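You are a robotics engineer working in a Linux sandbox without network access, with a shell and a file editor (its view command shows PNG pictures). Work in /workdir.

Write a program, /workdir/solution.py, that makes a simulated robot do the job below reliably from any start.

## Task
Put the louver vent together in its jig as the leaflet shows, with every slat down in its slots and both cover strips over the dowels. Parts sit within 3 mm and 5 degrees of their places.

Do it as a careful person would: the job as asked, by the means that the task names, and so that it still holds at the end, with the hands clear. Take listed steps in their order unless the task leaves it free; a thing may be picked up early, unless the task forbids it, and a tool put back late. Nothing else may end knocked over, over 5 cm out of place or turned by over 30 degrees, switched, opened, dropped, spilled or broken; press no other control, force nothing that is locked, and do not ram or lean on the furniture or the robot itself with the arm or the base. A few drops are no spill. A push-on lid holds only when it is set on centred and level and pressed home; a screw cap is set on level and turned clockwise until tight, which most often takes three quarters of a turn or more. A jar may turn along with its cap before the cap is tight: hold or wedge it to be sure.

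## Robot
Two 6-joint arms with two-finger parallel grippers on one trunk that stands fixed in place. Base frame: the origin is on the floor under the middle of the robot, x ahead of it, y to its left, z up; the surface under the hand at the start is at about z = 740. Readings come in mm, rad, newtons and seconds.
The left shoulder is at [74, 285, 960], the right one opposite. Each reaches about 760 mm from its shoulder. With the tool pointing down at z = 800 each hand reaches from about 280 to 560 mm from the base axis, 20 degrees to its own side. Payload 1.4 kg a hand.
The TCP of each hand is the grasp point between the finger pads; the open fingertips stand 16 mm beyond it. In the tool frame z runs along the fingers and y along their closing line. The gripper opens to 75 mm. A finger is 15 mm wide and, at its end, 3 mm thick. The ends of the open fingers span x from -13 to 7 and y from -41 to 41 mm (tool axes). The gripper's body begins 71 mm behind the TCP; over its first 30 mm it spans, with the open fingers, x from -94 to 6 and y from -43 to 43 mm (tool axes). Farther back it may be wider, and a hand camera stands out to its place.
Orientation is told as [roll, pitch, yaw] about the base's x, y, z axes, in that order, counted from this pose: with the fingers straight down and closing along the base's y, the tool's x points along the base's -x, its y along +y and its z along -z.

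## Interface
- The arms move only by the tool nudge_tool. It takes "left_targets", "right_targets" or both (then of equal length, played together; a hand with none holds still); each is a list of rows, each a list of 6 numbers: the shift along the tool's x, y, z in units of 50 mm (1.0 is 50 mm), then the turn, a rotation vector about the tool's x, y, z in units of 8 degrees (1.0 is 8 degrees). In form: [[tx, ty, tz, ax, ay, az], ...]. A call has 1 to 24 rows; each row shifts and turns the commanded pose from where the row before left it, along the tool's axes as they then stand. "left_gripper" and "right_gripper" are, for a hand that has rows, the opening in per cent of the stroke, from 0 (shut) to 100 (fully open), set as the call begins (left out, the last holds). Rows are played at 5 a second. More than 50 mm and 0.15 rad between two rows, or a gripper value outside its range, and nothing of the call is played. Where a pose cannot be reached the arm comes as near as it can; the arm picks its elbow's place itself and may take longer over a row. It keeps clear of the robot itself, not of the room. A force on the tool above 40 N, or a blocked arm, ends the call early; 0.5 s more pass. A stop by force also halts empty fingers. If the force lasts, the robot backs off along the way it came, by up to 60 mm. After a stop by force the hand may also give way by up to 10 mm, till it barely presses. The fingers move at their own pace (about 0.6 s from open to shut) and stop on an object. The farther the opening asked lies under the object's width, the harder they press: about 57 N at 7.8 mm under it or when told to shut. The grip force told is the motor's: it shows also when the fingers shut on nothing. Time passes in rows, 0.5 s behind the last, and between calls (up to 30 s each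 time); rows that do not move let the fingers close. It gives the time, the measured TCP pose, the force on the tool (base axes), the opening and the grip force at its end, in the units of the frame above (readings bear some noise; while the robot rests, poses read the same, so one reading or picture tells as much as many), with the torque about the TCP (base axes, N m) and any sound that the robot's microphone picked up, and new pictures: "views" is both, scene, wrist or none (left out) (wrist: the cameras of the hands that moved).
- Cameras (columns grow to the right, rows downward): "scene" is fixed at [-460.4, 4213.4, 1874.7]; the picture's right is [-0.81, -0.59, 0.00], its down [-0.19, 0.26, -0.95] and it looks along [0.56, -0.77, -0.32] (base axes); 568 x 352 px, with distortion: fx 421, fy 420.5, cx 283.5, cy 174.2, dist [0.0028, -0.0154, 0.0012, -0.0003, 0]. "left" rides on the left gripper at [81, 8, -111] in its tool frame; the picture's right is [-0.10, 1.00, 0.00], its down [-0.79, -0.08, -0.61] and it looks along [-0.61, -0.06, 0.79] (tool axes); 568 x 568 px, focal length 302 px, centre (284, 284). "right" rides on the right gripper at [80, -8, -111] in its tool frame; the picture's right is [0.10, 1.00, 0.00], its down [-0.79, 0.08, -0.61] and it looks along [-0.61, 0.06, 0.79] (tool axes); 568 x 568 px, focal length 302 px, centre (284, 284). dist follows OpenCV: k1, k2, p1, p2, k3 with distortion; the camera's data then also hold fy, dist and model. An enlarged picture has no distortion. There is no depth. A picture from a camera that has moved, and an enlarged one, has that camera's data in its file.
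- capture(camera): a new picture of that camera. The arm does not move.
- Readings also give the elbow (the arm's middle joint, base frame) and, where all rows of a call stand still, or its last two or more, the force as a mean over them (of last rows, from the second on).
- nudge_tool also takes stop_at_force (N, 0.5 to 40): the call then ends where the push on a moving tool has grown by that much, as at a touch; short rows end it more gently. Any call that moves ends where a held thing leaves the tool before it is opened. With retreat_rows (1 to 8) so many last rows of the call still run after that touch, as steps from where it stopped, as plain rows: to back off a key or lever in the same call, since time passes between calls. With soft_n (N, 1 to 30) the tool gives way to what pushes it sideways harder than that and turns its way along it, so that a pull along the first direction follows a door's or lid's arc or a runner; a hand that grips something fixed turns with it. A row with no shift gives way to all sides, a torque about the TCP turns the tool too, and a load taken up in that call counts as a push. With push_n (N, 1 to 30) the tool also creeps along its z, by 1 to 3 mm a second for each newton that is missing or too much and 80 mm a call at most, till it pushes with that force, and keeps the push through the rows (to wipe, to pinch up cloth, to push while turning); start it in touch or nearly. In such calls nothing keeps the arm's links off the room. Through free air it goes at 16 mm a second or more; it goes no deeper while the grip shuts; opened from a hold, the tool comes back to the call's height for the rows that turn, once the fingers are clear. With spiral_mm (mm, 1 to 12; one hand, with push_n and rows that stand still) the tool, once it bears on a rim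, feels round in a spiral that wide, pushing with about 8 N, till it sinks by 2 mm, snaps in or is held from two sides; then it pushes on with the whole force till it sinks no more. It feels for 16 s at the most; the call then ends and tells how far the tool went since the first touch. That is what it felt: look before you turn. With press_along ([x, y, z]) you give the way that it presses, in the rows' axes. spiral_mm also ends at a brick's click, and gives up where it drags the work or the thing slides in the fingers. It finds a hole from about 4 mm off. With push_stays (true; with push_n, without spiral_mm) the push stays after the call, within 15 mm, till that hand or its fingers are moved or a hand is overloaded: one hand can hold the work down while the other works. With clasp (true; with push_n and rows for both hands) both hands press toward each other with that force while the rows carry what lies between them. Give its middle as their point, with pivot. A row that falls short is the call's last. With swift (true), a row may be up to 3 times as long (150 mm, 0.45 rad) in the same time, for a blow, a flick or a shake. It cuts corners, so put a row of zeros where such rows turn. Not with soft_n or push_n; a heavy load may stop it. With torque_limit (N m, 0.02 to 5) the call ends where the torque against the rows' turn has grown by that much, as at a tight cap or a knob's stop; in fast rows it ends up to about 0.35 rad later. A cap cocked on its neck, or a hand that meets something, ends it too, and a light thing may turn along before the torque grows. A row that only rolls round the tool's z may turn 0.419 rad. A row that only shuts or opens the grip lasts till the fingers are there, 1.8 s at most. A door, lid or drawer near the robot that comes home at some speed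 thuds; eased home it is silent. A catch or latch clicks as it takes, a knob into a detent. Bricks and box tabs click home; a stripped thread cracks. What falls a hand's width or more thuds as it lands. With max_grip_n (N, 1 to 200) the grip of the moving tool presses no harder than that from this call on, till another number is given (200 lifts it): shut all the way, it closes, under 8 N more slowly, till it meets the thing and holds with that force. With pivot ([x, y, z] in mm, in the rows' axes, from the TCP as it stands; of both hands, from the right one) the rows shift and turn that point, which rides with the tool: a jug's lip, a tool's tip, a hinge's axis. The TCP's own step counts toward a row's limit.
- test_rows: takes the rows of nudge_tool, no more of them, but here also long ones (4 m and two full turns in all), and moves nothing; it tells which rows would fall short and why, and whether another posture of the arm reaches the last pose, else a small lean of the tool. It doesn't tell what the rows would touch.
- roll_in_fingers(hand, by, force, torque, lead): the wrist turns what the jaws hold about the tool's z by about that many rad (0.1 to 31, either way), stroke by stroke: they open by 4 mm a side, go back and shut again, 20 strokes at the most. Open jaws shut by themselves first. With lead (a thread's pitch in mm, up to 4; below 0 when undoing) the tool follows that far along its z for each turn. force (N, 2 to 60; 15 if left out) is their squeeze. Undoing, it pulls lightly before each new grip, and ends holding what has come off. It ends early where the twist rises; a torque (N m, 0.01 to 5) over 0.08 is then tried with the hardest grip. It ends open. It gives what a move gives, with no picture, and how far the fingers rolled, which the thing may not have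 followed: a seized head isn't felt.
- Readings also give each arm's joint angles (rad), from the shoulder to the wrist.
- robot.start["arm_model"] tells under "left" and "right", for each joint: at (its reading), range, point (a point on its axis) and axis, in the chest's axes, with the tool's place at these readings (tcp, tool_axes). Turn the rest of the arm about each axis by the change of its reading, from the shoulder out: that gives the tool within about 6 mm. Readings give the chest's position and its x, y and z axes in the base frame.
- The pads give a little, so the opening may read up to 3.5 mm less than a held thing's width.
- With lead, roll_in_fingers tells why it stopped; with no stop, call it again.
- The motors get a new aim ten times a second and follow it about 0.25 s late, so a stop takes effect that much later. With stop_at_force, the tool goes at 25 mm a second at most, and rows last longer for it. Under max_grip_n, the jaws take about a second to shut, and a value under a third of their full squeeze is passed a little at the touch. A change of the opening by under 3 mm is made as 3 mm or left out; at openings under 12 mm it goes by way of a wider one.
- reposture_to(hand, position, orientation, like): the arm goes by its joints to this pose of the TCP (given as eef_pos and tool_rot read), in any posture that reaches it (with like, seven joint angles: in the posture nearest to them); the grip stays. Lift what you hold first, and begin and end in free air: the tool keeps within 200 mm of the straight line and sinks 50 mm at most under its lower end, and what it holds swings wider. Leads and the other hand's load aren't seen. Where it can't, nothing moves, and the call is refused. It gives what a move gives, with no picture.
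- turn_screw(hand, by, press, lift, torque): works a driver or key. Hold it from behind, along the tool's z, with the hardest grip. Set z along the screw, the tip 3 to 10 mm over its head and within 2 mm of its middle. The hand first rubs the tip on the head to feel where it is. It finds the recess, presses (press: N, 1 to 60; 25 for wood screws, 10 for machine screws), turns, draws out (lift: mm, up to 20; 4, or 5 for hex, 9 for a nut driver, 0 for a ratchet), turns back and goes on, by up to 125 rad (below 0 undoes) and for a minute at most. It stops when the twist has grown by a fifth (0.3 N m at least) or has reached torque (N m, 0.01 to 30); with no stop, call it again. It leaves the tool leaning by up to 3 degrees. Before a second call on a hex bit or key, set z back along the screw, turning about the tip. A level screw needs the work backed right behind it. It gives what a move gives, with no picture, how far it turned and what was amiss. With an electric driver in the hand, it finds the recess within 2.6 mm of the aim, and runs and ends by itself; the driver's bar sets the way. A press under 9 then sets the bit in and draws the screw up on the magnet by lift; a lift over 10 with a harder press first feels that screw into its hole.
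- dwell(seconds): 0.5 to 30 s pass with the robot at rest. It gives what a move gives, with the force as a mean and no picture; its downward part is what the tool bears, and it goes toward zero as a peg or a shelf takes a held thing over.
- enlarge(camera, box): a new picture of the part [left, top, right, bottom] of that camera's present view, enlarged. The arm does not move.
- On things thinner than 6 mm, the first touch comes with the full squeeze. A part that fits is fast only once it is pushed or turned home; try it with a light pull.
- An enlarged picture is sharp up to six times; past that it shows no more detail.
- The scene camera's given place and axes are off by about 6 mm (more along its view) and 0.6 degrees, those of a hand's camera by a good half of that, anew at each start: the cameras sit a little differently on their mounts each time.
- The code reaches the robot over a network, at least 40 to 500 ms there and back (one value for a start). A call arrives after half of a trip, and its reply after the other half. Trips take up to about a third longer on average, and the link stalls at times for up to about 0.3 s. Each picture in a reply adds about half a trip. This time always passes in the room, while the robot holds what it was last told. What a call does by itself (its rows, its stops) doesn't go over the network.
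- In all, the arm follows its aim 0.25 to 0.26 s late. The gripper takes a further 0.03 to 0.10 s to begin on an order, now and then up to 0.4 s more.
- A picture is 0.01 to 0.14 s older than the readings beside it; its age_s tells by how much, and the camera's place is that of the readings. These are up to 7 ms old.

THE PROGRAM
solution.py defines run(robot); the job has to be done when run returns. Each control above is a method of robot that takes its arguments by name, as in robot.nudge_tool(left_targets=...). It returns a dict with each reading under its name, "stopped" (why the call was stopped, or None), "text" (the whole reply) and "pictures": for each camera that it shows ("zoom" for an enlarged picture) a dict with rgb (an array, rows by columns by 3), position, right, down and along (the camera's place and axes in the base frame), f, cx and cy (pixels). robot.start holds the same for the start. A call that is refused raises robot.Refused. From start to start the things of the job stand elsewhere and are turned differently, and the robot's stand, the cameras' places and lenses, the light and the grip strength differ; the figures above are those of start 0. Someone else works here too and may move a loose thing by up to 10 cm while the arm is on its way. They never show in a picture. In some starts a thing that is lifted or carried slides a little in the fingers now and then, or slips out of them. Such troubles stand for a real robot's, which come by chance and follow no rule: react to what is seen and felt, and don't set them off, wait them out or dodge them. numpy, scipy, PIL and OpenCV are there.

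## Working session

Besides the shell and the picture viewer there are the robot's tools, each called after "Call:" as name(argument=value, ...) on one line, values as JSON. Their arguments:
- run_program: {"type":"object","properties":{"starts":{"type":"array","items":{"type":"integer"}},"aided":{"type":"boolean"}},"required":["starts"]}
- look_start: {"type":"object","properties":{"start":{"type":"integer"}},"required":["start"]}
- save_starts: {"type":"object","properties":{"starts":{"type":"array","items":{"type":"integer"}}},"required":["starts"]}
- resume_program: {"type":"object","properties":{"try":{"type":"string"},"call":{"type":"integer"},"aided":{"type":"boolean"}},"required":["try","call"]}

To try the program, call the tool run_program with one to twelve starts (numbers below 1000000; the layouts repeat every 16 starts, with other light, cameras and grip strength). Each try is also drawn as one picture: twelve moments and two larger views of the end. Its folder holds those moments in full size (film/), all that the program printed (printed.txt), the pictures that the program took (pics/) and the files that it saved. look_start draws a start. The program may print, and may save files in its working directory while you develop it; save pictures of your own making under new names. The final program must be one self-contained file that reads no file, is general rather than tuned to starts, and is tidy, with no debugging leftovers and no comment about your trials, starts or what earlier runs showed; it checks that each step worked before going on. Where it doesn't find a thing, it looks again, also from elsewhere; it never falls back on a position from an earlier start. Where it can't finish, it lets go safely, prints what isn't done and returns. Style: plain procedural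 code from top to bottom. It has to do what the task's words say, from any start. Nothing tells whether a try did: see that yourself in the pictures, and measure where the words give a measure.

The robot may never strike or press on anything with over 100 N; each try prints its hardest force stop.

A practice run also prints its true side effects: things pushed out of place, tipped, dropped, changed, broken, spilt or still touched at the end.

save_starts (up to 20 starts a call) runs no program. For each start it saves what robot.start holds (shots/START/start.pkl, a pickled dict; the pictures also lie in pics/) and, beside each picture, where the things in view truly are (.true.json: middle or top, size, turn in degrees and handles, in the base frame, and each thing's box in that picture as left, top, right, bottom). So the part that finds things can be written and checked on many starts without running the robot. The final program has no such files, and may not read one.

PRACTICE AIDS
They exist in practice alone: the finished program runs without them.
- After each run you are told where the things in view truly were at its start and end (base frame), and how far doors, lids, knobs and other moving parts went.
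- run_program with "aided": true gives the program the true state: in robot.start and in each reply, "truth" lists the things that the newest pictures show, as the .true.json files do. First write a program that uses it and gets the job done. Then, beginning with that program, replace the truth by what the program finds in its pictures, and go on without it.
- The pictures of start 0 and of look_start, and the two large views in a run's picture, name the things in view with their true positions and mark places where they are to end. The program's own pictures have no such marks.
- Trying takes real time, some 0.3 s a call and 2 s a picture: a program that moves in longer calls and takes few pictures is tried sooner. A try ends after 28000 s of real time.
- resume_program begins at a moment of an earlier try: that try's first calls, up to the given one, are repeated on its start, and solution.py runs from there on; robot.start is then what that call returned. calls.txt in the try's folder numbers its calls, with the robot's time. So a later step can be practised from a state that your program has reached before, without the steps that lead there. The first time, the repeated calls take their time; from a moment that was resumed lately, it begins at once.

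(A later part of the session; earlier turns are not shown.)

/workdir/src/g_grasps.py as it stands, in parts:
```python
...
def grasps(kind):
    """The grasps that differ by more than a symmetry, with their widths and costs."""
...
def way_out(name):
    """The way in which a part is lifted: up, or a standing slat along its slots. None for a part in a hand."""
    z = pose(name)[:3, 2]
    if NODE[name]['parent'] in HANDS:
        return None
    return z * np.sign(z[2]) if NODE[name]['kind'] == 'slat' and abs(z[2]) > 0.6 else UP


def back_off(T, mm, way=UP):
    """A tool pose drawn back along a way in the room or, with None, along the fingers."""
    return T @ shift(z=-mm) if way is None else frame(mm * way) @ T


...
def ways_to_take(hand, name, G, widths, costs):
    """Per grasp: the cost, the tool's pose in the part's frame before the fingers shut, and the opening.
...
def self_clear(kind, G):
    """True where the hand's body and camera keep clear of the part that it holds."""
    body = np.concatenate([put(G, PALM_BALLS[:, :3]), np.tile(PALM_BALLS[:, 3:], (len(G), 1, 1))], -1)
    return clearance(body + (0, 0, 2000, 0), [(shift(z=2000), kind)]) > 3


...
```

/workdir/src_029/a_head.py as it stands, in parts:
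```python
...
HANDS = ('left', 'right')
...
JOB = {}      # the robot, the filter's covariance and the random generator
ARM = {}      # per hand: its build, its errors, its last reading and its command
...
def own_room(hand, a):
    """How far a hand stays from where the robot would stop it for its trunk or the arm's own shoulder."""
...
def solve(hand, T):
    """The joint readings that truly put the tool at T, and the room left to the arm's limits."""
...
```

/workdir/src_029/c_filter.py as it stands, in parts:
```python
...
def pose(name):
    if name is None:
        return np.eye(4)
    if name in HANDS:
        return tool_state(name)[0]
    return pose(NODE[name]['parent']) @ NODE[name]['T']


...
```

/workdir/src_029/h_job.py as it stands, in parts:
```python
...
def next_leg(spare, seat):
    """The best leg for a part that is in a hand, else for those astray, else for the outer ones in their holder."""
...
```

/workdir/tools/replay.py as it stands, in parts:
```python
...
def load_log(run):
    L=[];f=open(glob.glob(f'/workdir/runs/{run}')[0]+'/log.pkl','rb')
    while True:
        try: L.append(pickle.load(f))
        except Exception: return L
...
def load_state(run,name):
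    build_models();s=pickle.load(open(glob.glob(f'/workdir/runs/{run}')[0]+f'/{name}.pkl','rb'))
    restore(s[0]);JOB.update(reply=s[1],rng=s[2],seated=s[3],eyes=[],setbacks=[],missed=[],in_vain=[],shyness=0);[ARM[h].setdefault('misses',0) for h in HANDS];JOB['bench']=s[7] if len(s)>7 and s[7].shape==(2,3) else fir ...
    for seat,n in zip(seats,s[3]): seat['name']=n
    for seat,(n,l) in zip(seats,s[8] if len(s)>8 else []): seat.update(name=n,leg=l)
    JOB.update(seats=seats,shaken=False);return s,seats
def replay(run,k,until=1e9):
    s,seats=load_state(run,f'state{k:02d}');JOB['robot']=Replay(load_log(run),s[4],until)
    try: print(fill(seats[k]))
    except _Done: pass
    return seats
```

```bash
cd /workdir && ls runs/030_start1032 | grep -v '^v[0-9]' | head -80; awk -F'[][]' '$2>=600 && $2<=1000' runs/030_start1032/trace.txt | cut -c1-200 | head -220
```

```text
calls.txt
film
film.png
find0678.pkl
find0759.pkl
find0837.pkl
find0842.pkl
find0847.pkl
find0892.pkl
log.pkl
pics
printed.txt
sb0668.pkl
sb0708.pkl
sb0719.pkl
sb0725.pkl
sb0730.pkl
sb0828.pkl
sb0909.pkl
sb0956.pkl
sb0957.pkl
sb0958.pkl
sb0959.pkl
sb0960.pkl
sb0961.pkl
sb0962.pkl
sb0963.pkl
sb0964.pkl
sb0965.pkl
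sb0966.pkl
sb0967.pkl
sb0968.pkl
sb0969.pkl
sb0970.pkl
sb0971.pkl
sb0972.pkl
sb0973.pkl
sb0974.pkl
sb0975.pkl
sb0976.pkl
sb0977.pkl
sb0978.pkl
sb0979.pkl
sb0980.pkl
solution.py
state00.pkl
state01.pkl
state02.pkl
state03.pkl
state04.pkl
state05.pkl
state06.pkl
state07.pkl
state08.pkl
state09.pkl
state10.pkl
state11.pkl
state12.pkl
state13.pkl
state14.pkl
state15.pkl
trace.txt
[603]   refit slat 5 True v [144, 145] moved [ 1.4 -0.5  0.  -0.  -0.5 -0.6] tally [34, 53, 17, 20] [16, 25, 1, 2]
[605]   settle r 2 [-0.1  0.3  1.2  0.1  0.   0.1]
[607]   off [ 0.4  3.8 33.3  0.4  1.8 32.7] F [-3.7, -4.2, 4.3]
[608]   off [-1.4 -0.2 27.5 -1.4 -0.5 27.6] F [0.0, -0.4, -0.2]
[609]   off [-1.5 -1.2 18.3 -1.5 -1.3 19.4] F [0.6, 0.2, -0.4]
[610]   off [ 0.8 -0.4  0.4  0.8 -0.8  1.2] F [-1.1, -0.2, -1.0]
[615]   refit slat 5 True v [146, 147] moved [ 0.4  0.1  0.4 -0.1  0.1  0. ] tally [31, 32, 0, 0] [19, 24, 2, 2]
[615]   off [ 0.4 -0.2  0.6  0.4 -0.3  0.4] F [-0.8, -0.8, -0.4]
[616]   grip r 21 -> 21.1 0.2N
[621]   refit slat 5 True v [148, 149] moved [ 0.3  0.1 -1.7  2.5  0.1  0. ] tally [16, 16, 0, 0] [25, 33, 1, 2]
[621]   off [ 0.3  0.1 -1.6  0.3  0.1 -1.7] F 
[621] SEAT 12 slat 5 from the left t=1532 cpu=63
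[622] LEG slat 4 right cost 0.0 tip [-0.7  0.   6. ] z [0.0, 0.0, -1.0] open 26 askew 0 lift 1.5 rel 22
[625]   refit slat 4 True v [150] moved [ 0. -0.  0. -0. -0.  0.] tally [31, 46, 4, 4]
[626]   settle r 1 [-1.3 -0.3  0.1 -0.1 -0.5  0.2]
[628]   grip r 0 -> 5.0 56.6N
[631] LEG slat 4 right cost 0.0 tip [-0.7  0.   6. ] z [0.0, 0.0, -1.0] lift 1.5 rel 21
[634]   settle r 1 [-1.5 -1.3 -1.5  0.2 -0.1 -0.2]
[639]   refit slat 4 True v [151, 152] moved [ 0.5 -0.3 -0.6  1.  -0.7  0. ] tally [30, 52, 17, 22] [22, 25, 0, 1]
[642]   settle r 3 [-0.2 -0.8  0.5  0.1 -0.2  0. ]
[644]   off [ 0.   0.1 25.5  0.   0.1 26. ] F [0.0, -0.5, 1.8]
[645]   off [ 0.1  0.9  0.2  0.1  0.8 -0.1] F [-0.6, 0.4, -0.3]
[650]   refit slat 4 True v [153, 154] moved [-0.1  0.1  0.3  0.3  0.3  0. ] tally [15, 16, 0, 0] [20, 24, 1, 1]
[650]   off [-0.2 -0.6 -0.3 -0.2 -0.3 -1.1] F [-0.4, 0.6, -0.9]
[651]   grip r 21 -> 21.1 0.0N
[656]   refit slat 4 True v [155, 156] moved [ 0.5  0.3 -1.9  1.8 -0.  -0. ] tally [16, 16, 0, 0] [25, 32, 2, 3]
[656]   off [ 0.5  0.3 -1.9  0.5  0.3 -1.8] F 
[656] SEAT 13 slat 6 from the left t=1623 cpu=68
[657] LEG slat 3 right cost 0.1 tip [-12.1   0.    6. ] z [0.0, 0.0, -1.0] open 26 askew 0 lift 1.5 rel 22
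[661]   refit slat 3 True v [158] moved [ 0. -0.  0. -0. -0.  0.] tally [39, 46, 4, 4]
[662]   settle r 1 [-1.2 -0.1  0.   0.  -0.3  0. ]
[664]   grip r 0 -> 5.0 56.8N
[667] LEG slat 3 right cost 0.0 tip [-12.1   0.    6. ] z [0.0, 0.0, -1.0] lift 1.5 rel 21
[668]   STOPPED stopped in row 8 (right hand): the held thing left the tool; the commanded pose is now the measured one
[668] SETBACK in go : the arm was stopped
[670]   off [ -13.5 -184.5  249.1 -129.3  -36.4  165.3] F 
[670]   search ['slat 3']
[678]   find ['slat 3'] True [('slat 3', [250.0, -204.0, 763.0], -89)] v 159 160
[680]   off [ -17.8 -107.2   93.  -200.4 -262.   190.6] F 
[681] LEG slat 3 left cost 13.4 tip [-23.4  -1.1   0. ] z [0.41, 0.91, -0.0] open 73 askew 0 stop [ 275.7 -152.9  908.4] aloft True
[681]   park ['right']
[688]   refit slat 3 True v [162] moved [-0.5  2.4  0.1  0.7  0.  -0.6] tally [28, 30, 7, 12]
[692]   settle l 4 [ 0.1 -0.4  0.5  0.1  0.2  0.2]
[694]   grip l 0 -> 40.9 56.8N
[697] LEG slat 3 left cost 9.5 tip [-23.4  -1.1   0. ] z [0.41, 0.91, -0.0] stop [ 407.6 -131.6  882.9] aloft True
[702]   settle l 4 [-0.1 -0.8 -0.2  0.   0.1  0.1]
[703] LEG slat 3 right cost 5.7 tip [10.7  0.   7.5] z [0.21, 0.0, -0.98] open 26 askew 0 lift 1.5 rel 22
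[708]   refit slat 3 False v [164] moved [0. 0. 0. 0. 0. 0.] tally [11, 55, 1, 2]
[708] SETBACK in take : the slat 3 was not where it had been
[709] LEG slat 3 right cost 5.6 tip [10.7  0.   7.5] z [0.21, 0.0, -0.98] open 26 askew 0 lift 1.5 rel 22
[713]   refit slat 3 True v [166] moved [ 2.1 14.6 -1.4 -4.7  1.7 -7. ] tally [28, 60, 1, 2]
[715]   settle r 2 [ 0.8  0.7 -0.7 -0.1 -0.1  0.1]
[717]   grip r 0 -> 0.0 43.6N
[718]   grip r 26 -> 25.7 0.1N
[719] SETBACK in take : the fingers missed the slat 3
[720] LEG slat 3 right cost 5.8 tip [-23.4   0.    6. ] z [0.0, 0.0, -1.0] open 26 askew 0 lift 1.5 rel 22
[725]   refit slat 3 False v [168] moved [0. 0. 0. 0. 0. 0.] tally [26, 62, 0, 6]
[725] SETBACK in take : the slat 3 was not where it had been
[726] LEG slat 3 right cost 6.2 tip [-12.    0.    7.5] z [0.21, 0.0, -0.98] open 26 askew 0 lift 1.5 rel 22
[730]   refit slat 3 False v [170] moved [0. 0. 0. 0. 0. 0.] tally [18, 73, 0, 6]
[730] SETBACK in take : the slat 3 was not where it had been
[731]   put_away ['left']
[734]   settle l 1 [ 0.5 -0.6 -0.9  0.5  0.4 -0. ]
[736]   grip l 59 -> 58.7 0.2N
[737]   off [  63.4  210.6 -219.2   62.9  200.5 -210.6] F 
[738] LEG DRAG slat 3 left cost -11.0 at [ 8.9 -6.1 -0.5] z [0.3, -0.27, -0.91] by [40.  52.9  0. ] to [452.1 378.8 740.9]
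[738]   drag []
[738]   park ['right']
[745]   refit slat 3 True v [172] moved [-1.8 -0.7  6.2  0.8 -2.1  0.8] tally [31, 49, 11, 12]
[748]   settle l 2 [-0.6  0.5 -1.2 -0.  -0.1 -0. ]
[752]   off [ 104.5  238.7 -242.8  103.9  250.1 -252.2] F 
[752]   search ['slat 3']
[759]   find ['slat 3'] True [('slat 3', [451.0, 308.0, 758.0], -1)] v 173 174
[761]   off [ 101.3  206.  -189.2  101.   196.4 -189.8] F 
[761] LEG slat 3 left cost 2.5 tip [10.8  0.  10. ] z [0.57, 0.0, -0.82] open 26 askew 0 lift 1.5 rel 22
[765]   refit slat 3 True v [176] moved [ 0.2 -1.5 -2.6 -1.5 -0.2  0. ] tally [44, 52, 0, 0]
[770]   refit slat 3 True v [178] moved [-2.   0.8 -0.6 -0.1  0.1 -0.3] tally [47, 72, 2, 4]
[775]   grip l 0 -> 4.6 57.1N
[778] LEG slat 3 left cost 0.7 tip [10.8  0.  10. ] z [0.57, 0.0, -0.82] lift 1.5 rel 21
[782]   settle l 2 [-0.5  0.  -0.9 -0.1  0.2  0.1]
[789]   refit slat 3 True v [180, 181] moved [ 2.  -0.1 -1.7  0.6 -1.1  0.2] tally [21, 24, 9, 16] [23, 33, 1, 2]
[795]   refit slat 3 True v [183, 184] moved [ 1.4 -0.1 -2.  -0.3  0.7 -0.3] tally [7, 10, 12, 16] [23, 33, 1, 2]
[799]   off [ 0.3 -0.5 26.5  0.3 -0.6 26.8] F [0.1, 1.6, 0.9]
[800]   off [-1.  -0.6 19.6 -1.1 -0.3 16.1] F [0.4, 0.0, 0.0]
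[801]   off [ 0.7 -0.3  2.   0.7  0.1  2.4] F [-0.4, 1.2, 0.5]
[802]   off [-0.5  0.4 -3.7 -0.5  0.4 -6.2] F [0.6, -1.4, 1.6]
[808]   refit slat 3 True v [186, 187] moved [ 0.   0.  -0.1  0.  -0.1 -0.1] tally [0, 0, 0, 0] [19, 26, 0, 0]
[808]   off [ 0.1  0.5 -4.   0.1 -0.1 -3.6] F [0.6, 0.0, 0.9]
[809]   grip l 21 -> 20.8 0.1N
[816]   refit slat 3 True v [189, 191] moved [-0.2 -0.1 -0.4  2.5 -0.2 -0.1] tally [33, 41, 2, 4] [33, 49, 0, 0]
[816]   off [-0.2  0.  -0.6 -0.2 -0.3 -0.1] F 
[816] SEAT 14 slat 7 from the left t=1991 cpu=92
[817] LEG slat 2 right cost 0.2 tip [-0.7  0.   7.5] z [0.21, 0.0, -0.98] open 26 askew 0 lift 1.5 rel 22
[817]   park ['left']
[823]   refit slat 2 False v [193] moved [0. 0. 0. 0. 0. 0.] tally [2, 43, 0, 2]
[823]   path right 26 False 2.2
[823]   park ['left']
[828]   refit slat 2 False v [195] moved [0. 0. 0. 0. 0. 0.] tally [5, 41, 1, 18]
[828] SETBACK in take : the slat 2 was not where it had been
[829]   search ['comb']
[837]   find ['comb'] False [] v 196 197
[842]   find ['comb'] False [] v 196 198
[847]   find ['comb'] False [] v 196 199
[848]   park ['left']
[892]   find ['comb'] True [('comb', [273.0, -244.0, 750.0], -88)] v 196 212
[894] LEG slat 2 right cost 1.9 tip [-0.7  0.   7.5] z [0.21, 0.0, -0.98] open 26 askew 4 lift 1.5 rel 22
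[899]   refit slat 2 True v [214] moved [-0.  0.  0. -0.  0.  0.] tally [37, 42, 2, 2]
[899]   path right 26 False 2.0
[899]   park ['left']
[905]   refit slat 2 True v [216] moved [-0.  0. -0.  0.  0.  0.] tally [36, 45, 8, 18]
[905]   path right 26 False 1.8
[905]   park ['left']
[909]   TEXT right hand out of reach, approached as far as the arm can: row 6 (row 6: the arm would meet the robot's body; short by 3.0 mm and 0.0 rad)
[909] SETBACK in glide : the arm was stopped
[910] LEG slat 2 right cost 2.3 tip [-0.7  0.   7.5] z [0.21, 0.0, -0.98] open 26 askew 8 lift 1.5 rel 22
[916]   refit slat 2 True v [218] moved [ 0.  0.  0. -0. -0. -0.] tally [38, 43, 2, 2]
[921]   refit slat 2 True v [220] moved [ 0. -0.  0. -0. -0. -0.] tally [26, 32, 7, 12]
[926]   grip r 0 -> 5.0 56.2N
[929] LEG slat 2 right cost 0.0 tip [-0.7  0.   7.5] z [0.21, 0.0, -0.98] lift 1.5 rel 21
[938]   refit slat 2 True v [221, 222] moved [ 2.2 -0.3  2.1  1.1  0.3  0.1] tally [49, 53, 10, 12] [28, 38, 2, 4]
[941]   off [-1.   0.6 24.6 -1.   0.5 23.7] F [-0.5, -0.7, -1.4]
[942]   off [-0.2  0.2  0.2 -0.2  0.7 -0.4] F [-0.3, 0.4, -0.5]
[947]   refit slat 2 True v [223, 224] moved [ 0.3  0.  -0.7  0.3  0.  -0. ] tally [30, 33, 0, 0] [19, 24, 1, 2]
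[947]   off [-0.5 -0.7 -0.4 -0.5 -0.2 -0.2] F [-1.0, 0.3, -0.1]
[948]   grip r 21 -> 21.1 0.0N
[954]   refit slat 2 True v [225, 227] moved [-0.   0.  -1.4  2.1  0.   0. ] tally [31, 33, 0, 0] [22, 35, 0, 0]
[954]   off [ 0.  -0.  -1.3  0.   0.1 -1.5] F 
[954] SEAT 15 slat 8 from the left t=2261 cpu=118
[955] LEG slat 1 right cost 10.3 tip [-0.7  0.   7.5] z [0.21, 0.0, -0.98] open 26 askew 20 lift 26.0 rel 15
[956]   TEXT right hand out of reach, approached as far as the arm can: row 24 (row 24: the arm would meet the robot's body; short by 6.0 mm and 0.035 rad)
[956] SETBACK in go : the arm was stopped
[957] SETBACK in next_leg : no way to take it was found
[958] SETBACK in next_leg : no way to take it was found
[959] SETBACK in next_leg : no way to take it was found
[960] SETBACK in next_leg : no way to take it was found
[961] SETBACK in next_leg : no way to take it was found
[962] SETBACK in next_leg : no way to take it was found
[963] SETBACK in next_leg : no way to take it was found
[964] SETBACK in next_leg : no way to take it was found
[965] SETBACK in next_leg : no way to take it was found
[966] SETBACK in next_leg : no way to take it was found
[967] SETBACK in next_leg : no way to take it was found
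[968] SETBACK in next_leg : no way to take it was found
[969] SETBACK in next_leg : no way to take it was found
[970] SETBACK in next_leg : no way to take it was found
[971] SETBACK in next_leg : no way to take it was found
[972] SETBACK in next_leg : no way to take it was found
[973] SETBACK in next_leg : no way to take it was found
[974] SETBACK in next_leg : no way to take it was found
[975] SETBACK in next_leg : no way to take it was found
[976] SETBACK in next_leg : no way to take it was found
[977] SETBACK in next_leg : no way to take it was found
[978] SETBACK in next_leg : no way to take it was found
[979] SETBACK in next_leg : no way to take it was found
[980] SETBACK in next_leg : no way to take it was found
[981]   park ['left']
[984]   park ['right']
[987] END 15 t=2314 cpu=132 rss=503
```

```bash
cd /workdir && cat tools/replay.py tools/dev.py /tmp/n1.py; cat tools/build.sh; grep -n "^ *95[3-9]" runs/030_start1032/calls.txt | cut -c1-400
```

```text
# exec after dev.py:  replay(run, state, calls=None) runs fill() from a saved state on the logged replies
import pickle
class _Done(BaseException): pass
def load_log(run):
    L=[];f=open(glob.glob(f'/workdir/runs/{run}')[0]+'/log.pkl','rb')
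    while True:
        try: L.append(pickle.load(f))
        except Exception: return L
def decode(q):
    q=dict(q)
    if q.get('pictures'): q['pictures']={c:dict(p,rgb=cv2.imdecode(p['rgb'],1)) for c,p in q['pictures'].items()}
    return q
class Replay:
    replay=True
    class Refused(Exception): pass
    def __init__(s,L,at,until): s.L=L;s.at=at;s.until=until;s.start=decode(L[0][2])
    def __getattr__(s,n):
        def f(**k):
            s.at+=1
            if s.at>=len(s.L) or s.at>s.until or s.L[s.at][0]!=n: print('replay ends at',s.at,n);raise _Done()
            return decode(s.L[s.at][2])
        return f
def first_bench(run):
    s=snapshot();restore(pickle.load(open(glob.glob(f'/workdir/runs/{run}')[0]+'/state00.pkl','rb'))[0]);b=np.percentile(np.vstack([marks(n) for n in things()]),(0,100),axis=0);restore(s);return b
def load_state(run,name):
    build_models();s=pickle.load(open(glob.glob(f'/workdir/runs/{run}')[0]+f'/{name}.pkl','rb'))
    restore(s[0]);JOB.update(reply=s[1],rng=s[2],seated=s[3],eyes=[],setbacks=[],missed=[],in_vain=[],shyness=0);[ARM[h].setdefault('misses',0) for h in HANDS];JOB['bench']=s[7] if len(s)>7 and s[7].shape==(2,3) else first_bench(run);seats=list_seats()
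    for seat,n in zip(seats,s[3]): seat['name']=n
    for seat,(n,l) in zip(seats,s[8] if len(s)>8 else []): seat.update(name=n,leg=l)
    JOB.update(seats=seats,shaken=False);return s,seats
def replay(run,k,until=1e9):
    s,seats=load_state(run,f'state{k:02d}');JOB['robot']=Replay(load_log(run),s[4],until)
    try: print(fill(seats[k]))
    except _Done: pass
    return seats
import os,sys,glob,pickle,time
os.environ['OMP_NUM_THREADS']=os.environ['OPENBLAS_NUM_THREADS']='1'
for _f in sorted(glob.glob('/workdir/src/*.py')): exec(compile(open(_f).read(),_f,'exec'))
np.set_printoptions(precision=2,suppress=True,linewidth=190)
def rgb_of(v): return np.clip(np.exp(v['log'])-12,0,255).astype(np.uint8)
def draw(v,names=None,scale=1,gamma=.8,fingers=False):
    im=(255*(rgb_of(v)[...,::-1]/255.)**gamma).astype(np.uint8)
    im=cv2.resize(im,None,fx=scale,fy=scale,interpolation=cv2.INTER_CUBIC);C=pose(v['hand']+' camera');B=bodies_in_room(v['hand'])
    L=[(NODE[n]['kind'],pose(n),B) for n in (things() if names is None else names)]
    if fingers: L+=[(k,pose(v['hand'])@o,[]) for k,o in finger_offsets(ARM[v['hand']]['width']).items()]
    for k,T,B in L:
        e,uv,n,J=visible_edges(v,C,k,T,B)
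        for p,q in zip((uv+.5)*scale-.5,n):
            t=np.array([q[1],-q[0]])*1.2*scale
            cv2.line(im,tuple(((p-t)*16).astype(int).tolist()),tuple(((p+t)*16).astype(int).tolist()),(0,255,0),1,cv2.LINE_AA,4)
    return im[::-1,::-1]
def sheet(ims,cols,path='/workdir/view/a.jpg',scale=1):
    ims=[cv2.resize(np.ascontiguousarray(i),None,fx=scale,fy=scale,interpolation=cv2.INTER_AREA) for i in ims]
    ims+=[0*ims[0]]*(-len(ims)%cols)
    cv2.imwrite(path,np.vstack([np.hstack(ims[i:i+cols]) for i in range(0,len(ims),cols)]),[1,88])
def load_survey(run):
    L=pickle.load(open(f'/workdir/runs/{run}/log.pkl','rb'));NODE.clear();ARM.clear();build_models();start_filter(L[0]);V=[]
    for r in L[1:]:
        take_reading(r)
        for h,p in (r.get('pictures') or {}).items(): V.append(make_view(h,p))
    return L,V
def truth_of(L):
    T={}
    for r in L:
        tr=r.get('truth') or []
        for t in (tr['things'] if isinstance(tr,dict) else tr): T[(t['name'],tuple(t['centre']))]=t
    return list(T.values())
def miss(name,TR):
    key=NODE[name]['kind'].split()[-1];c=[t for t in TR if t['name'].endswith(key)]
    if not c: return np.full(2,np.nan)
    d=[pose(name)[:2,3]-t['centre'][:2] for t in c];return min(d,key=np.linalg.norm)
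def ortho(v,T,P):
    return sample(rgb_of(v),project(v,put(inv(pose(v['hand']+' camera'))@T,P.reshape(-1,3))).reshape(P.shape[:2]+(2,)))[...,::-1].copy()
def full_survey(run):
    L,V=load_survey(run);sight_jig(V[0]);sight_jig(V[7])
    for v in V: measure_all(v)
    list_things();o=[]
    for n in ('comb','near stile','far stile','strip 1','strip 2','rail 1','rail 2','block','leaflet'):
        find(n,V,least=.3);o.append(JOB['score'][0])
        if n=='far stile': tell_stiles_apart(V)
    return L,V,np.array(o)
exec(open('tools/dev.py').read()); exec(open('tools/replay.py').read())
for run in sorted(glob.glob('runs/02[24]_*'))[int(sys.argv[1])::2]:
    run=os.path.basename(run);o=[]
    for k in (0,1,2,3,16,17):
        try: s,seats=load_state(run,f'state{k:02d}')
        except Exception as e: continue
        seat=seats[k];spare=[n for n,d in NODE.items() if d['kind']==seat['kind'] and n not in seated()]
        t=time.time()
        try: leg=next_leg(spare,seat)
        except Setback: o.append(f'{k}:NONE');continue
        if 'touch' in leg: o.append(f'{k}:DRAG');continue
        a=min(gap(leg['approach'],S@leg['grasp'])[1] for S in symmetries(seat['kind'])) if 'approach' in leg else -1
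        o.append(f"{k}:{leg['cost']:.0f}/{a:.0f}/{time.time()-t:.0f}s")
    print(run,*o,flush=True)
#!/bin/bash
# build.sh [stop_after|None|clean] [RUN STATE] [extra.py]
cd /workdir; cat src/*.py > solution.py
if [ "$1" != clean ]; then echo "STOP_AFTER=${1:-None}" >> solution.py
 if [ -n "$2" ]; then echo "RESUME='/workdir/runs/$2/$3.pkl'" >> solution.py; python3 -c "import pickle;print('call',pickle.load(open('runs/$2/$3.pkl','rb'))[4])" 2>/dev/null; fi
 cat tools/trace.py >> solution.py; [ -n "$4" ] && cat $4 >> solution.py; fi
python3 -m py_compile solution.py && wc -l solution.py
953:953 2131.3 s capture
954:954 2131.6 s enlarge
955:955 2133.1 s dwell
956:956 2138.9 s nudge_tool
957:957 2140.0 s dwell
958:958 2141.7 s dwell
959:959 2143.4 s dwell
```

```bash
cd /workdir && cat > /tmp/c1.py <<'E'
exec(open('tools/dev.py').read()); exec(open('tools/replay.py').read())
L=load_log('030_start1032');last=None
for i,(n,k,r) in enumerate(L):
    tr=r.get('truth') or []
    for t in (tr['things'] if isinstance(tr,dict) else tr):
        if 'comb' in t['name'] or 'rack' in t['name'] or 'holder' in t['name']:
            key=(t['name'],tuple(t.get('centre',())),str(t.get('turn',t.get('yaw'))))
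            if key!=last: print(i,n,t); last=key
s,seats=load_state('030_start1032','state15')
print(pose('comb')[:3,3],pose('slat 1')[:3,3],pose('slat 1')[:3,:3])
kind='slat';G,widths,costs=grasps(kind)
for sh in (0,3,6,9):
    JOB['shyness']=sh
    for hand in HANDS:
        c,T,o=ways_to_take(hand,'slat 1',G,widths,np.where(self_clear(kind,G),costs,np.inf))
        k=np.argsort(c)[:3];print(sh,hand,(c<np.inf).sum(),c[k],[ (np.round((pose('slat 1')@T[j])[:3,2],2),np.round((pose('slat 1')@T[j])[:3,3])) for j in k if c[j]<np.inf])
E
python3 /tmp/c1.py
```

```text
[ 272.63 -242.19  748.29] [ 174.49 -245.21  763.58] [[ 0.03  1.    0.  ]
 [-1.    0.03  0.  ]
 [ 0.   -0.    1.  ]]
0 left 0 [inf inf inf] []
0 right 50 [5.19 5.25 5.26] [(array([-0.33, -0.22, -0.92]), array([ 177., -241.,  789.])), (array([-0.33, -0.22, -0.92]), array([ 177., -230.,  789.])), (array([-0.35, -0.01, -0.94]), array([ 177., -244.,  788.]))]
3 left 0 [inf inf inf] []
3 right 10 [6.06 6.26 6.59] [(array([-0.3 , -0.42, -0.86]), array([ 177., -249.,  790.])), (array([-0.3 , -0.42, -0.86]), array([ 177., -261.,  790.])), (array([-0.3 , -0.42, -0.86]), array([ 177., -272.,  790.]))]
6 left 0 [inf inf inf] []
6 right 0 [inf inf inf] []
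9 left 0 [inf inf inf] []
9 right 0 [inf inf inf] []
```

View /workdir/runs/030_start1032/film.png

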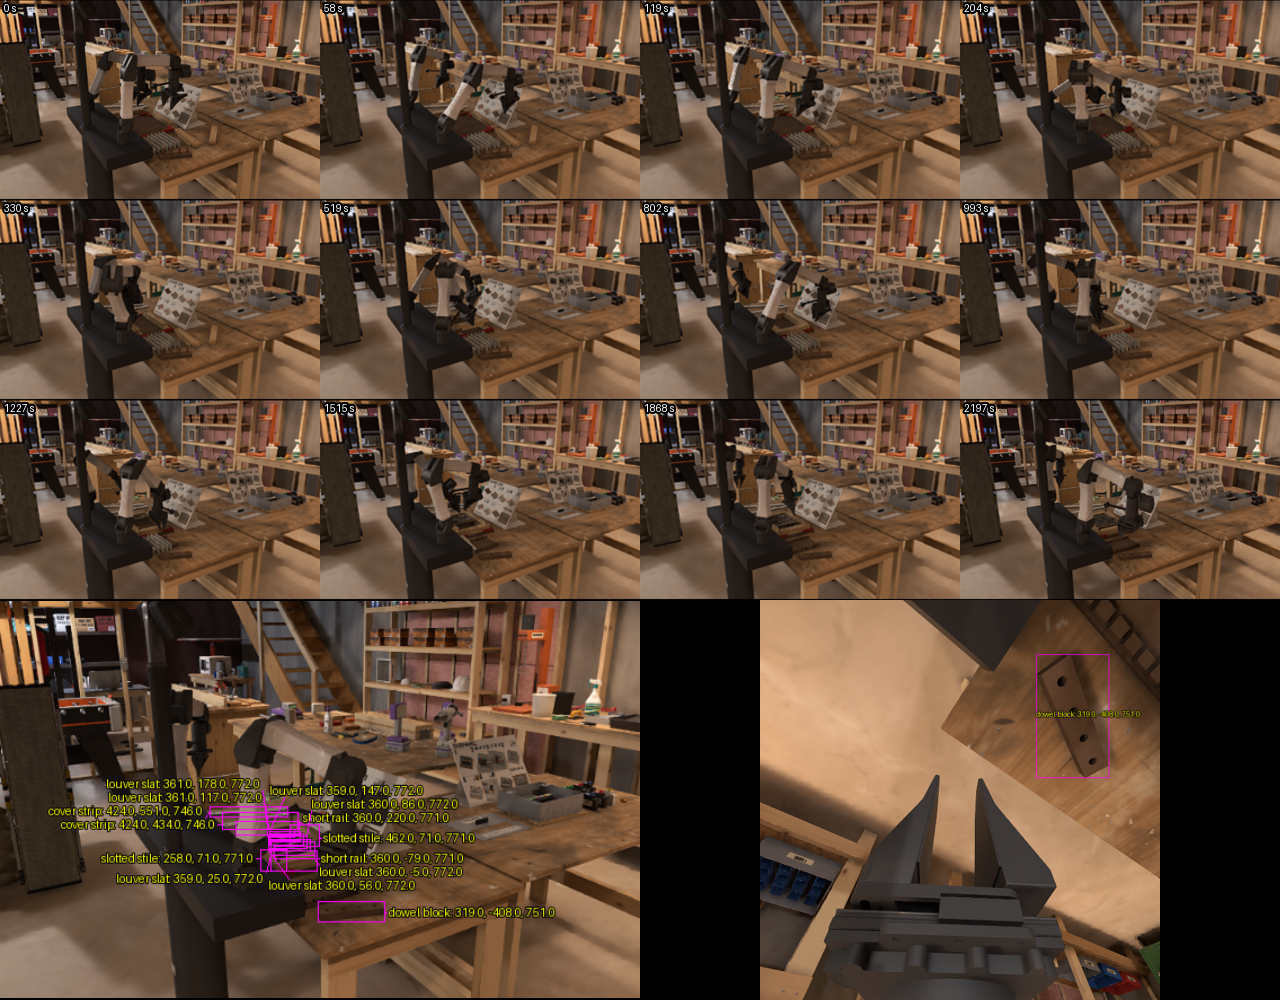

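```bash
cd /workdir && cat > /tmp/c2.py <<'E'
exec(open('tools/dev.py').read()); exec(open('tools/replay.py').read())
s,seats=load_state('030_start1032','state15')
seat=seats[15];JOB['shyness']=0
leg=next_leg(['slat 1'],seat);hand=leg['hand']
print(leg['cost'],hand)
for mm in (0,15,30,35,50,70,100):
    T=back_off(pose('slat 1')@leg['approach'],mm,way_out('slat 1'));a,room=solve(hand,T);print(mm,T[:3,3],T[:3,2],a,room,own_room(hand,a), ARM[hand]['high'][2]-a[2])
L=load_log('030_start1032')
for i in (909,956): print(L[i][2]['text'][:700]);
s,seats=load_state('030_start1032','sb0956');print(own_room('right',ARM['right']['angles']),ARM['right']['angles'],pose('right')[:3,3])
s,seats=load_state('030_start1032','sb0909');print(own_room('right',ARM['right']['angles']),ARM['right']['angles'],pose('right')[:3,3])
E
python3 /tmp/c2.py; grep -h "robot's body\|other arm" runs/030_*/trace.txt runs/024_*/trace.txt | cut -c1-190
```

```text
10.262492747771205 right
0 [ 176.93 -241.05  789.09] [-0.33 -0.22 -0.92] [ 0.26 -1.38  2.33  1.05 -0.13  1.82] 2.6243175920988335 4.6243175920988335 0.4873845462378248
15 [ 176.99 -241.    804.09] [-0.33 -0.22 -0.92] [ 0.26 -1.44  2.31  1.14 -0.13  1.82] 2.916373197697226 4.916373197697226 0.5075198525807196
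30 [ 177.05 -240.95  819.09] [-0.33 -0.22 -0.92] [ 0.26 -1.49  2.28  1.21 -0.13  1.82] 3.1978092020144686 5.197809202014469 0.5317660697626079
35 [ 177.07 -240.93  824.09] [-0.33 -0.22 -0.92] [ 0.26 -1.51  2.27  1.24 -0.13  1.82] 3.2891916016701828 5.289191601670183 0.54071966658976
50 [ 177.12 -240.88  839.09] [-0.33 -0.22 -0.92] [ 0.26 -1.56  2.24  1.32 -0.13  1.82] 3.5561026976463666 5.5561026976463666 0.5700673223760035
70 [ 177.2  -240.81  859.09] [-0.33 -0.22 -0.92] [ 0.26 -1.62  2.2   1.42 -0.13  1.82] 4.006951155337937 6.006951155337937 0.614669425428839
100 [ 177.32 -240.71  889.09] [-0.33 -0.22 -0.92] [ 0.26 -1.68  2.12  1.56 -0.13  1.82] 15.42554266391867 17.42554266391867 0.6922487848375312
time_s: 2032.8
left_eef_pos: [190.2, 509.9, 962.7]
left_tool_rot: [-0.026, 0.038, 1.012]
left_wrist_force: [-0.8, -0.3, -0.3]
left_ft_torque: [0.03, -0.01, -0.01]
left_width: 0.0
left_grip_force: 44.0
left_joint angles: [-1.03, 0.11, 0.0, 1.785, 1.286, 1.545, -0.017]
left_elbow: [85.0, 341.8, 1222.0]
right_eef_pos: [202.3, -244.2, 786.4]
right_tool_rot: [-0.071, -0.216, -1.552]
right_wrist_force: [-0.1, 0.2, 0.4]
right_ft_torque: [-0.03, 0.02, 0.02]
right_width: 26.1
right_grip_force: 0.0
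right_joint angles: [0.305, -0.044, 0.0, 2.723, 0.593, 1.758, 1.876]
right_elbow: [68.2, -297.3, 1223.8]
right hand out of reach, approached as far as the arm can: row 6 (row 6: the arm would meet the robot
time_s: 2138.9
left_eef_pos: [383.4, 34.2, 908.5]
left_tool_rot: [0.423, -0.501, -1.606]
left_wrist_force: [-0.1, 1.4, -0.6]
left_ft_torque: [-0.01, 0.02, -0.02]
left_width: 0.0
left_grip_force: 44.2
left_joint angles: [0.73, 0.18, 0.0, 2.03, 0.291, 1.497, -0.742]
left_elbow: [110.1, 255.0, 1220.0]
right_eef_pos: [184.0, -239.1, 856.7]
right_tool_rot: [-0.375, -0.176, -1.452]
right_wrist_force: [0.0, -0.4, 0.6]
right_ft_torque: [0.01, -0.02, 0.0]
right_width: 26.1
right_grip_force: 0.1
right_joint angles: [0.272, -0.031, 0.0, 2.426, 1.148, 1.676, 1.78]
right_elbow: [70.9, -297.0, 1223.9]
right hand out of reach, approached as far as the arm can: row 24 (row 24: the arm would meet the robot's
13.63585511718994 [ 0.27 -1.6   2.19  1.39 -0.11  1.78] [ 185.56 -234.55  857.73]
7.051361329790467 [ 0.3  -1.62  2.48  0.83 -0.19  1.88] [ 204.08 -239.28  789.38]
[759]   TEXT right hand out of reach, approached as far as the arm can: row 4 (row 4: the arm would meet the robot's body; short by 3.0 mm and 0.0 rad)
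[761]   TEXT right hand out of reach, approached as far as the arm can: row 1 (row 1: the arm would meet the robot's body; short by 7.0 mm and 0.017 rad)
[909]   TEXT right hand out of reach, approached as far as the arm can: row 6 (row 6: the arm would meet the robot's body; short by 3.0 mm and 0.0 rad)
[956]   TEXT right hand out of reach, approached as far as the arm can: row 24 (row 24: the arm would meet the robot's body; short by 6.0 mm and 0.035 rad)
[416]   TEXT left hand out of reach, approached as far as the arm can: row 8 (row 8: the arm would meet the robot's body; short by 4.0 mm and 0.017 rad)
[418]   TEXT left hand out of reach, approached as far as the arm can: row 1 (row 1: the arm would meet the robot's body; short by 13.0 mm and 0.052 rad)
[437]   TEXT left hand out of reach, approached as far as the arm can: row 6 (row 6: the arm would meet the robot's body; short by 3.0 mm and 0.017 rad)
[486]   TEXT right hand out of reach, approached as far as the arm can: row 18 (row 18: the arm would meet the robot's body; short by 3.0 mm and 0.017 rad)
```

```bash
cd /workdir && for r in 1000 1011 1012 1013 1014 1015 1016; do echo == $r; grep -h "SETBACK\|STOPPED\|search\|DRAG\|END" runs/030_start$r/trace.txt | cut -c1-150; done
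```

```text
== 1000
[759] SETBACK in glide : the arm was stopped
[888] END 18 t=2220 cpu=110 rss=483
== 1011
[477]   STOPPED stopped in row 10 (right hand): the force on the tool passed its limit at 40 N (the readings are from after the stop); the commanded p
[477] SETBACK in glide : the arm was stopped
[523] SETBACK in put_in : the slat 8 did not go in
[547] SETBACK in put_in : the slat 8 did not go in
[1004] END 18 t=2609 cpu=114 rss=395
== 1012
[217]   STOPPED stopped in row 1 (right hand): the held thing left the tool; the commanded pose is now the measured one
[219] SETBACK in take : the fingers missed the rail 2
[220]   search ['rail 2']
[229] LEG DRAG rail 2 right cost -5.7 at [-83.1  -0.1  22.6] z [0.72, 0.43, -0.54] by [-147.5 -117.6    0. ] to [ 661.9 -216.3  759. ]
[245]   search ['rail 2']
[259] LEG DRAG rail 2 right cost -4.3 at [-98.9  -0.5  20.6] z [0.56, 0.61, -0.56] by [ -88.6 -105.3    0. ] to [ 710.9 -195.5  759. ]
[271]   search ['rail 2']
[890] SETBACK in take : the slat 1 was not where it had been
[891]   search ['comb']
[918] SETBACK in take : the slat 1 was not where it had been
[919]   search ['comb']
[981]   search ['slat 1']
[1007] SETBACK in take : the fingers missed the slat 1
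[1008]   search ['slat 1']
[1073] SETBACK in take : the fingers missed the strip 2
[1074]   search ['strip 2']
[1103] SETBACK in go : there is no free way
[1104] SETBACK in go : there is no free way
[1105] SETBACK in go : there is no free way
[1106] SETBACK in go : there is no free way
[1215] END 18 t=2855 cpu=173 rss=394
== 1013
[100]   STOPPED stopped in row 5 (left hand): the held thing left the tool; the commanded pose is now the measured one
[100] SETBACK in glide : the arm was stopped
[102]   search ['near stile']
[125] SETBACK in take : the near stile was not where it had been
[126]   search ['near stile']
[265]   STOPPED stopped in row 9 (right hand): the held thing left the tool; the commanded pose is now the measured one
[265] SETBACK in go : the arm was stopped
[267]   search ['rail 1']
[465]   STOPPED stopped in row 11 (left hand): the held thing left the tool; the commanded pose is now the measured one
[465] SETBACK in go : the arm was stopped
[467]   search ['dowel 2']
[767] SETBACK in put_in : the slat 3 did not go in
[1076] SETBACK in go : there is no free way
[1077] SETBACK in go : there is no free way
[1078] SETBACK in go : there is no free way
[1079] SETBACK in go : there is no free way
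[1106] SETBACK in go : there is no free way
[1108]   STOPPED stopped in row 14 (left hand): the held thing left the tool; the commanded pose is now the measured one
[1108] SETBACK in go : the arm was stopped
[1110]   search ['strip 1']
[1194] END 18 t=3370 cpu=217 rss=430
== 1014
[52] SETBACK in take : the far stile was not where it had been
[53]   search ['far stile']
[229]   STOPPED stopped in row 7 (right hand): the held thing left the tool; the commanded pose is now the measured one
[229] SETBACK in glide : the arm was stopped
[231]   search ['rail 2']
[827]   STOPPED stopped in row 5 (right hand): the held thing left the tool; the commanded pose is now the measured one
[827] SETBACK in glide : the arm was stopped
[829]   search ['slat 8']
[1006] END 18 t=2429 cpu=111 rss=434
== 1015
[852] END 18 t=2153 cpu=85 rss=473
== 1016
[845] END 18 t=2158 cpu=97 rss=514
```

```bash
cd /workdir && awk -F'[][]' '($2>=868 && $2<=1135)' runs/030_start1012/trace.txt | grep -v "settle\|  off " | cut -c1-180
```

```text
[872]   refit slat 2 True v [221, 222] moved [ 0.   0.1 -0.5  0.1 -0.   0. ] tally [16, 16, 0, 0] [18, 24, 0, 0]
[873]   grip r 21 -> 21.1 0.0N
[880]   refit slat 2 True v [224, 226] moved [-0.  -0.  -1.7  1.6  0.1  0.1] tally [16, 16, 0, 0] [30, 38, 0, 0]
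[880] SEAT 15 slat 8 from the left t=2149 cpu=97
[881] LEG slat 1 right cost 5.1 tip [-0.7  0.   7.5] z [0.21, 0.0, -0.98] open 26 askew 0 lift 26.0 rel 15
[885]   refit slat 1 True v [228] moved [-0.   0.  -0.   0.1  0.  -0. ] tally [26, 42, 2, 2]
[890]   refit slat 1 False v [230] moved [0. 0. 0. 0. 0. 0.] tally [5, 45, 1, 18]
[890] SETBACK in take : the slat 1 was not where it had been
[891]   search ['comb']
[899]   find ['comb'] False [] v 231 232
[903]   find ['comb'] False [] v 231 233
[907]   find ['comb'] True [('comb', [376.0, -477.0, 750.0], 0)] v 231 234
[909] LEG slat 1 right cost 5.2 tip [10.7  0.   7.5] z [0.21, 0.0, -0.98] open 26 askew 0 lift 26.0 rel 15
[913]   refit slat 1 False v [236] moved [0. 0. 0. 0. 0. 0.] tally [0, 29, 0, 0]
[918]   refit slat 1 False v [238] moved [0. 0. 0. 0. 0. 0.] tally [18, 39, 8, 24]
[918] SETBACK in take : the slat 1 was not where it had been
[919]   search ['comb']
[926]   find ['comb'] False [] v 239 240
[930]   find ['comb'] False [] v 239 241
[934]   find ['comb'] False [] v 239 242
[935]   park ['left']
[979]   find ['comb'] False [] v 239 255
[981]   search ['slat 1']
[989]   find ['slat 1'] False [] v 256 257
[993]   find ['slat 1'] True [('slat 1', [586.0, -203.0, 759.0], 75)] v 256 258
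[995] LEG slat 1 right cost 5.2 tip [-12.    0.    7.5] z [0.21, 0.0, -0.98] open 26 askew 0 lift 26.0 rel 15
[1000]   refit slat 1 True v [260] moved [-2.2  7.5 -2.6  5.6  0.2  0.9] tally [51, 62, 0, 4]
[1005]   grip r 0 -> 19.2 55.8N
[1006]   grip r 26 -> 26.2 0.1N
[1007] SETBACK in take : the fingers missed the slat 1
[1008]   search ['slat 1']
[1015]   find ['slat 1'] True [('slat 1', [562.0, -233.0, 765.0], -100)] v 261 262
[1017] LEG slat 1 right cost 5.3 tip [10.7  0.   7.5] z [0.21, 0.0, -0.98] open 26 askew 0 lift 26.0 rel 15
[1021]   refit slat 1 True v [264] moved [-0.7 -0.2 -0.5 -0.8  0.5  0.5] tally [43, 54, 2, 2]
[1025]   refit slat 1 True v [265] moved [ 0.6  0.2  0.5  0.4 -0.1 -0. ] tally [46, 60, 11, 18]
[1031]   grip r 0 -> 5.1 56.0N
[1034] LEG slat 1 right cost 4.7 tip [10.7  0.   7.5] z [0.21, 0.0, -0.98] lift 26.0 rel 14
[1041]   refit slat 1 True v [266, 267] moved [-1.3 -0.3  2.3  0.1  0.  -0.1] tally [33, 55, 9, 12] [19, 25, 0, 0]
[1052]   refit slat 1 True v [268, 269] moved [-0.3  0.2 -0.5 -0.  -0.   0.1] tally [41, 48, 5, 8] [23, 25, 0, 0]
[1053]   grip r 14 -> 14.1 0.0N
[1059]   refit slat 1 True v [270, 272] moved [-0.4  0.1 -1.7  1.6  0.1  0.1] tally [16, 16, 0, 0] [43, 53, 2, 2]
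[1059] SEAT 16 far strip t=2453 cpu=119
[1060] LEG strip 2 left cost 7.2 tip [-22.9   0.    0.5] z [0.57, 0.0, -0.82] open 54 askew 0 lift 8.9 rel 50
[1064]   refit strip 2 True v [274] moved [-0.   0.7  0.1 -0.   0.1 -0. ] tally [58, 60, 0, 0]
[1067]   refit strip 2 True v [275] moved [ 0.3 -0.9  0.1  0.1 -0.   0. ] tally [76, 100, 21, 22]
[1071]   grip l 0 -> 0.0 42.9N
[1072]   grip l 54 -> 54.4 0.1N
[1073] SETBACK in take : the fingers missed the strip 2
[1074]   search ['strip 2']
[1081]   find ['strip 2'] True [('strip 2', [525.0, 671.0, 745.0], 14)] v 276 277
[1083] LEG strip 1 left cost 7.5 tip [-22.9   0.    0.5] z [0.57, 0.0, -0.82] open 54 askew 0 lift 8.9 rel 50
[1087]   refit strip 1 True v [279] moved [ 0.  -0.4 -0.1  0.   0.1 -0. ] tally [58, 60, 0, 0]
[1091]   refit strip 1 True v [280] moved [ 0.1 -0.1 -0.1 -0.3 -0.1 -0. ] tally [86, 94, 23, 26]
[1096]   grip l 0 -> 33.0 55.9N
[1100]   refit strip 1 True v [281] moved [-0.   0.2 -2.5  0.1  0.4  0. ] tally [49, 57, 0, 0]
[1101] LEG strip 1 left cost 5.6 tip [-22.8  -0.1   2.8] z [0.58, -0.0, -0.81] lift 8.9 rel 49
[1101]   path left 26 False 2.1
[1101]   park ['right']
[1103]   path left 26 False 1.8
[1103]   path left 16 False 2.1
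[1103]   path left 9 False 2.2
[1103] SETBACK in go : there is no free way
[1104] LEG strip 1 left cost 6.6 tip [-22.8  -0.1   2.8] z [0.58, -0.0, -0.81] lift 8.9 rel 49
[1104]   path left 26 False 1.8
[1104]   park ['right']
[1104]   path left 26 False 1.9
[1104]   path left 16 False 1.9
[1104]   path left 9 False 2.0
[1104] SETBACK in go : there is no free way
[1105] LEG strip 1 left cost 9.6 tip [-22.8  -0.1   2.8] z [0.58, -0.0, -0.81] lift 8.9 rel 49
[1105]   path left 26 False 2.2
[1105]   park ['right']
[1105]   path left 26 False 2.2
[1105]   path left 16 False 2.3
[1105]   path left 9 False 2.3
[1105] SETBACK in go : there is no free way
[1106] LEG strip 1 left cost 14.6 tip [-22.8  -0.1   2.8] z [0.58, -0.0, -0.81] lift 8.9 rel 49
[1106]   path left 26 False 1.9
[1106]   park ['right']
[1106]   path left 26 False 2.1
[1106]   path left 16 False 2.1
[1106]   path left 9 False 2.1
[1106] SETBACK in go : there is no free way
[1107]   put_away ['left']
[1112]   grip l 51 -> 50.9 0.1N
[1114] LEG strip 1 left cost 7.6 tip [-0.6  0.   0.5] z [0.57, 0.0, -0.82] open 54 askew 0 lift 8.9 rel 50
[1118]   refit strip 1 True v [283] moved [-0.1 -0.6 -0.8  0.1  0.4  0. ] tally [52, 54, 0, 0]
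[1122]   refit strip 1 True v [284] moved [-0.7  0.4 -0.1  1.  -0.1 -0.1] tally [82, 99, 21, 23]
[1128]   grip l 0 -> 33.0 55.9N
[1132]   refit strip 1 True v [285] moved [-0.2  0.1 -0.7 -0.1  0.   0. ] tally [43, 54, 0, 0]
[1133] LEG strip 1 left cost 5.8 tip [-0.4 -0.1  1.2] z [0.57, 0.0, -0.82] lift 8.9 rel 49
[1133]   path left 26 False 2.0
[1133]   park ['right']
[1133]   path left 26 False 2.1
[1133]   path left 16 True 0.3
```

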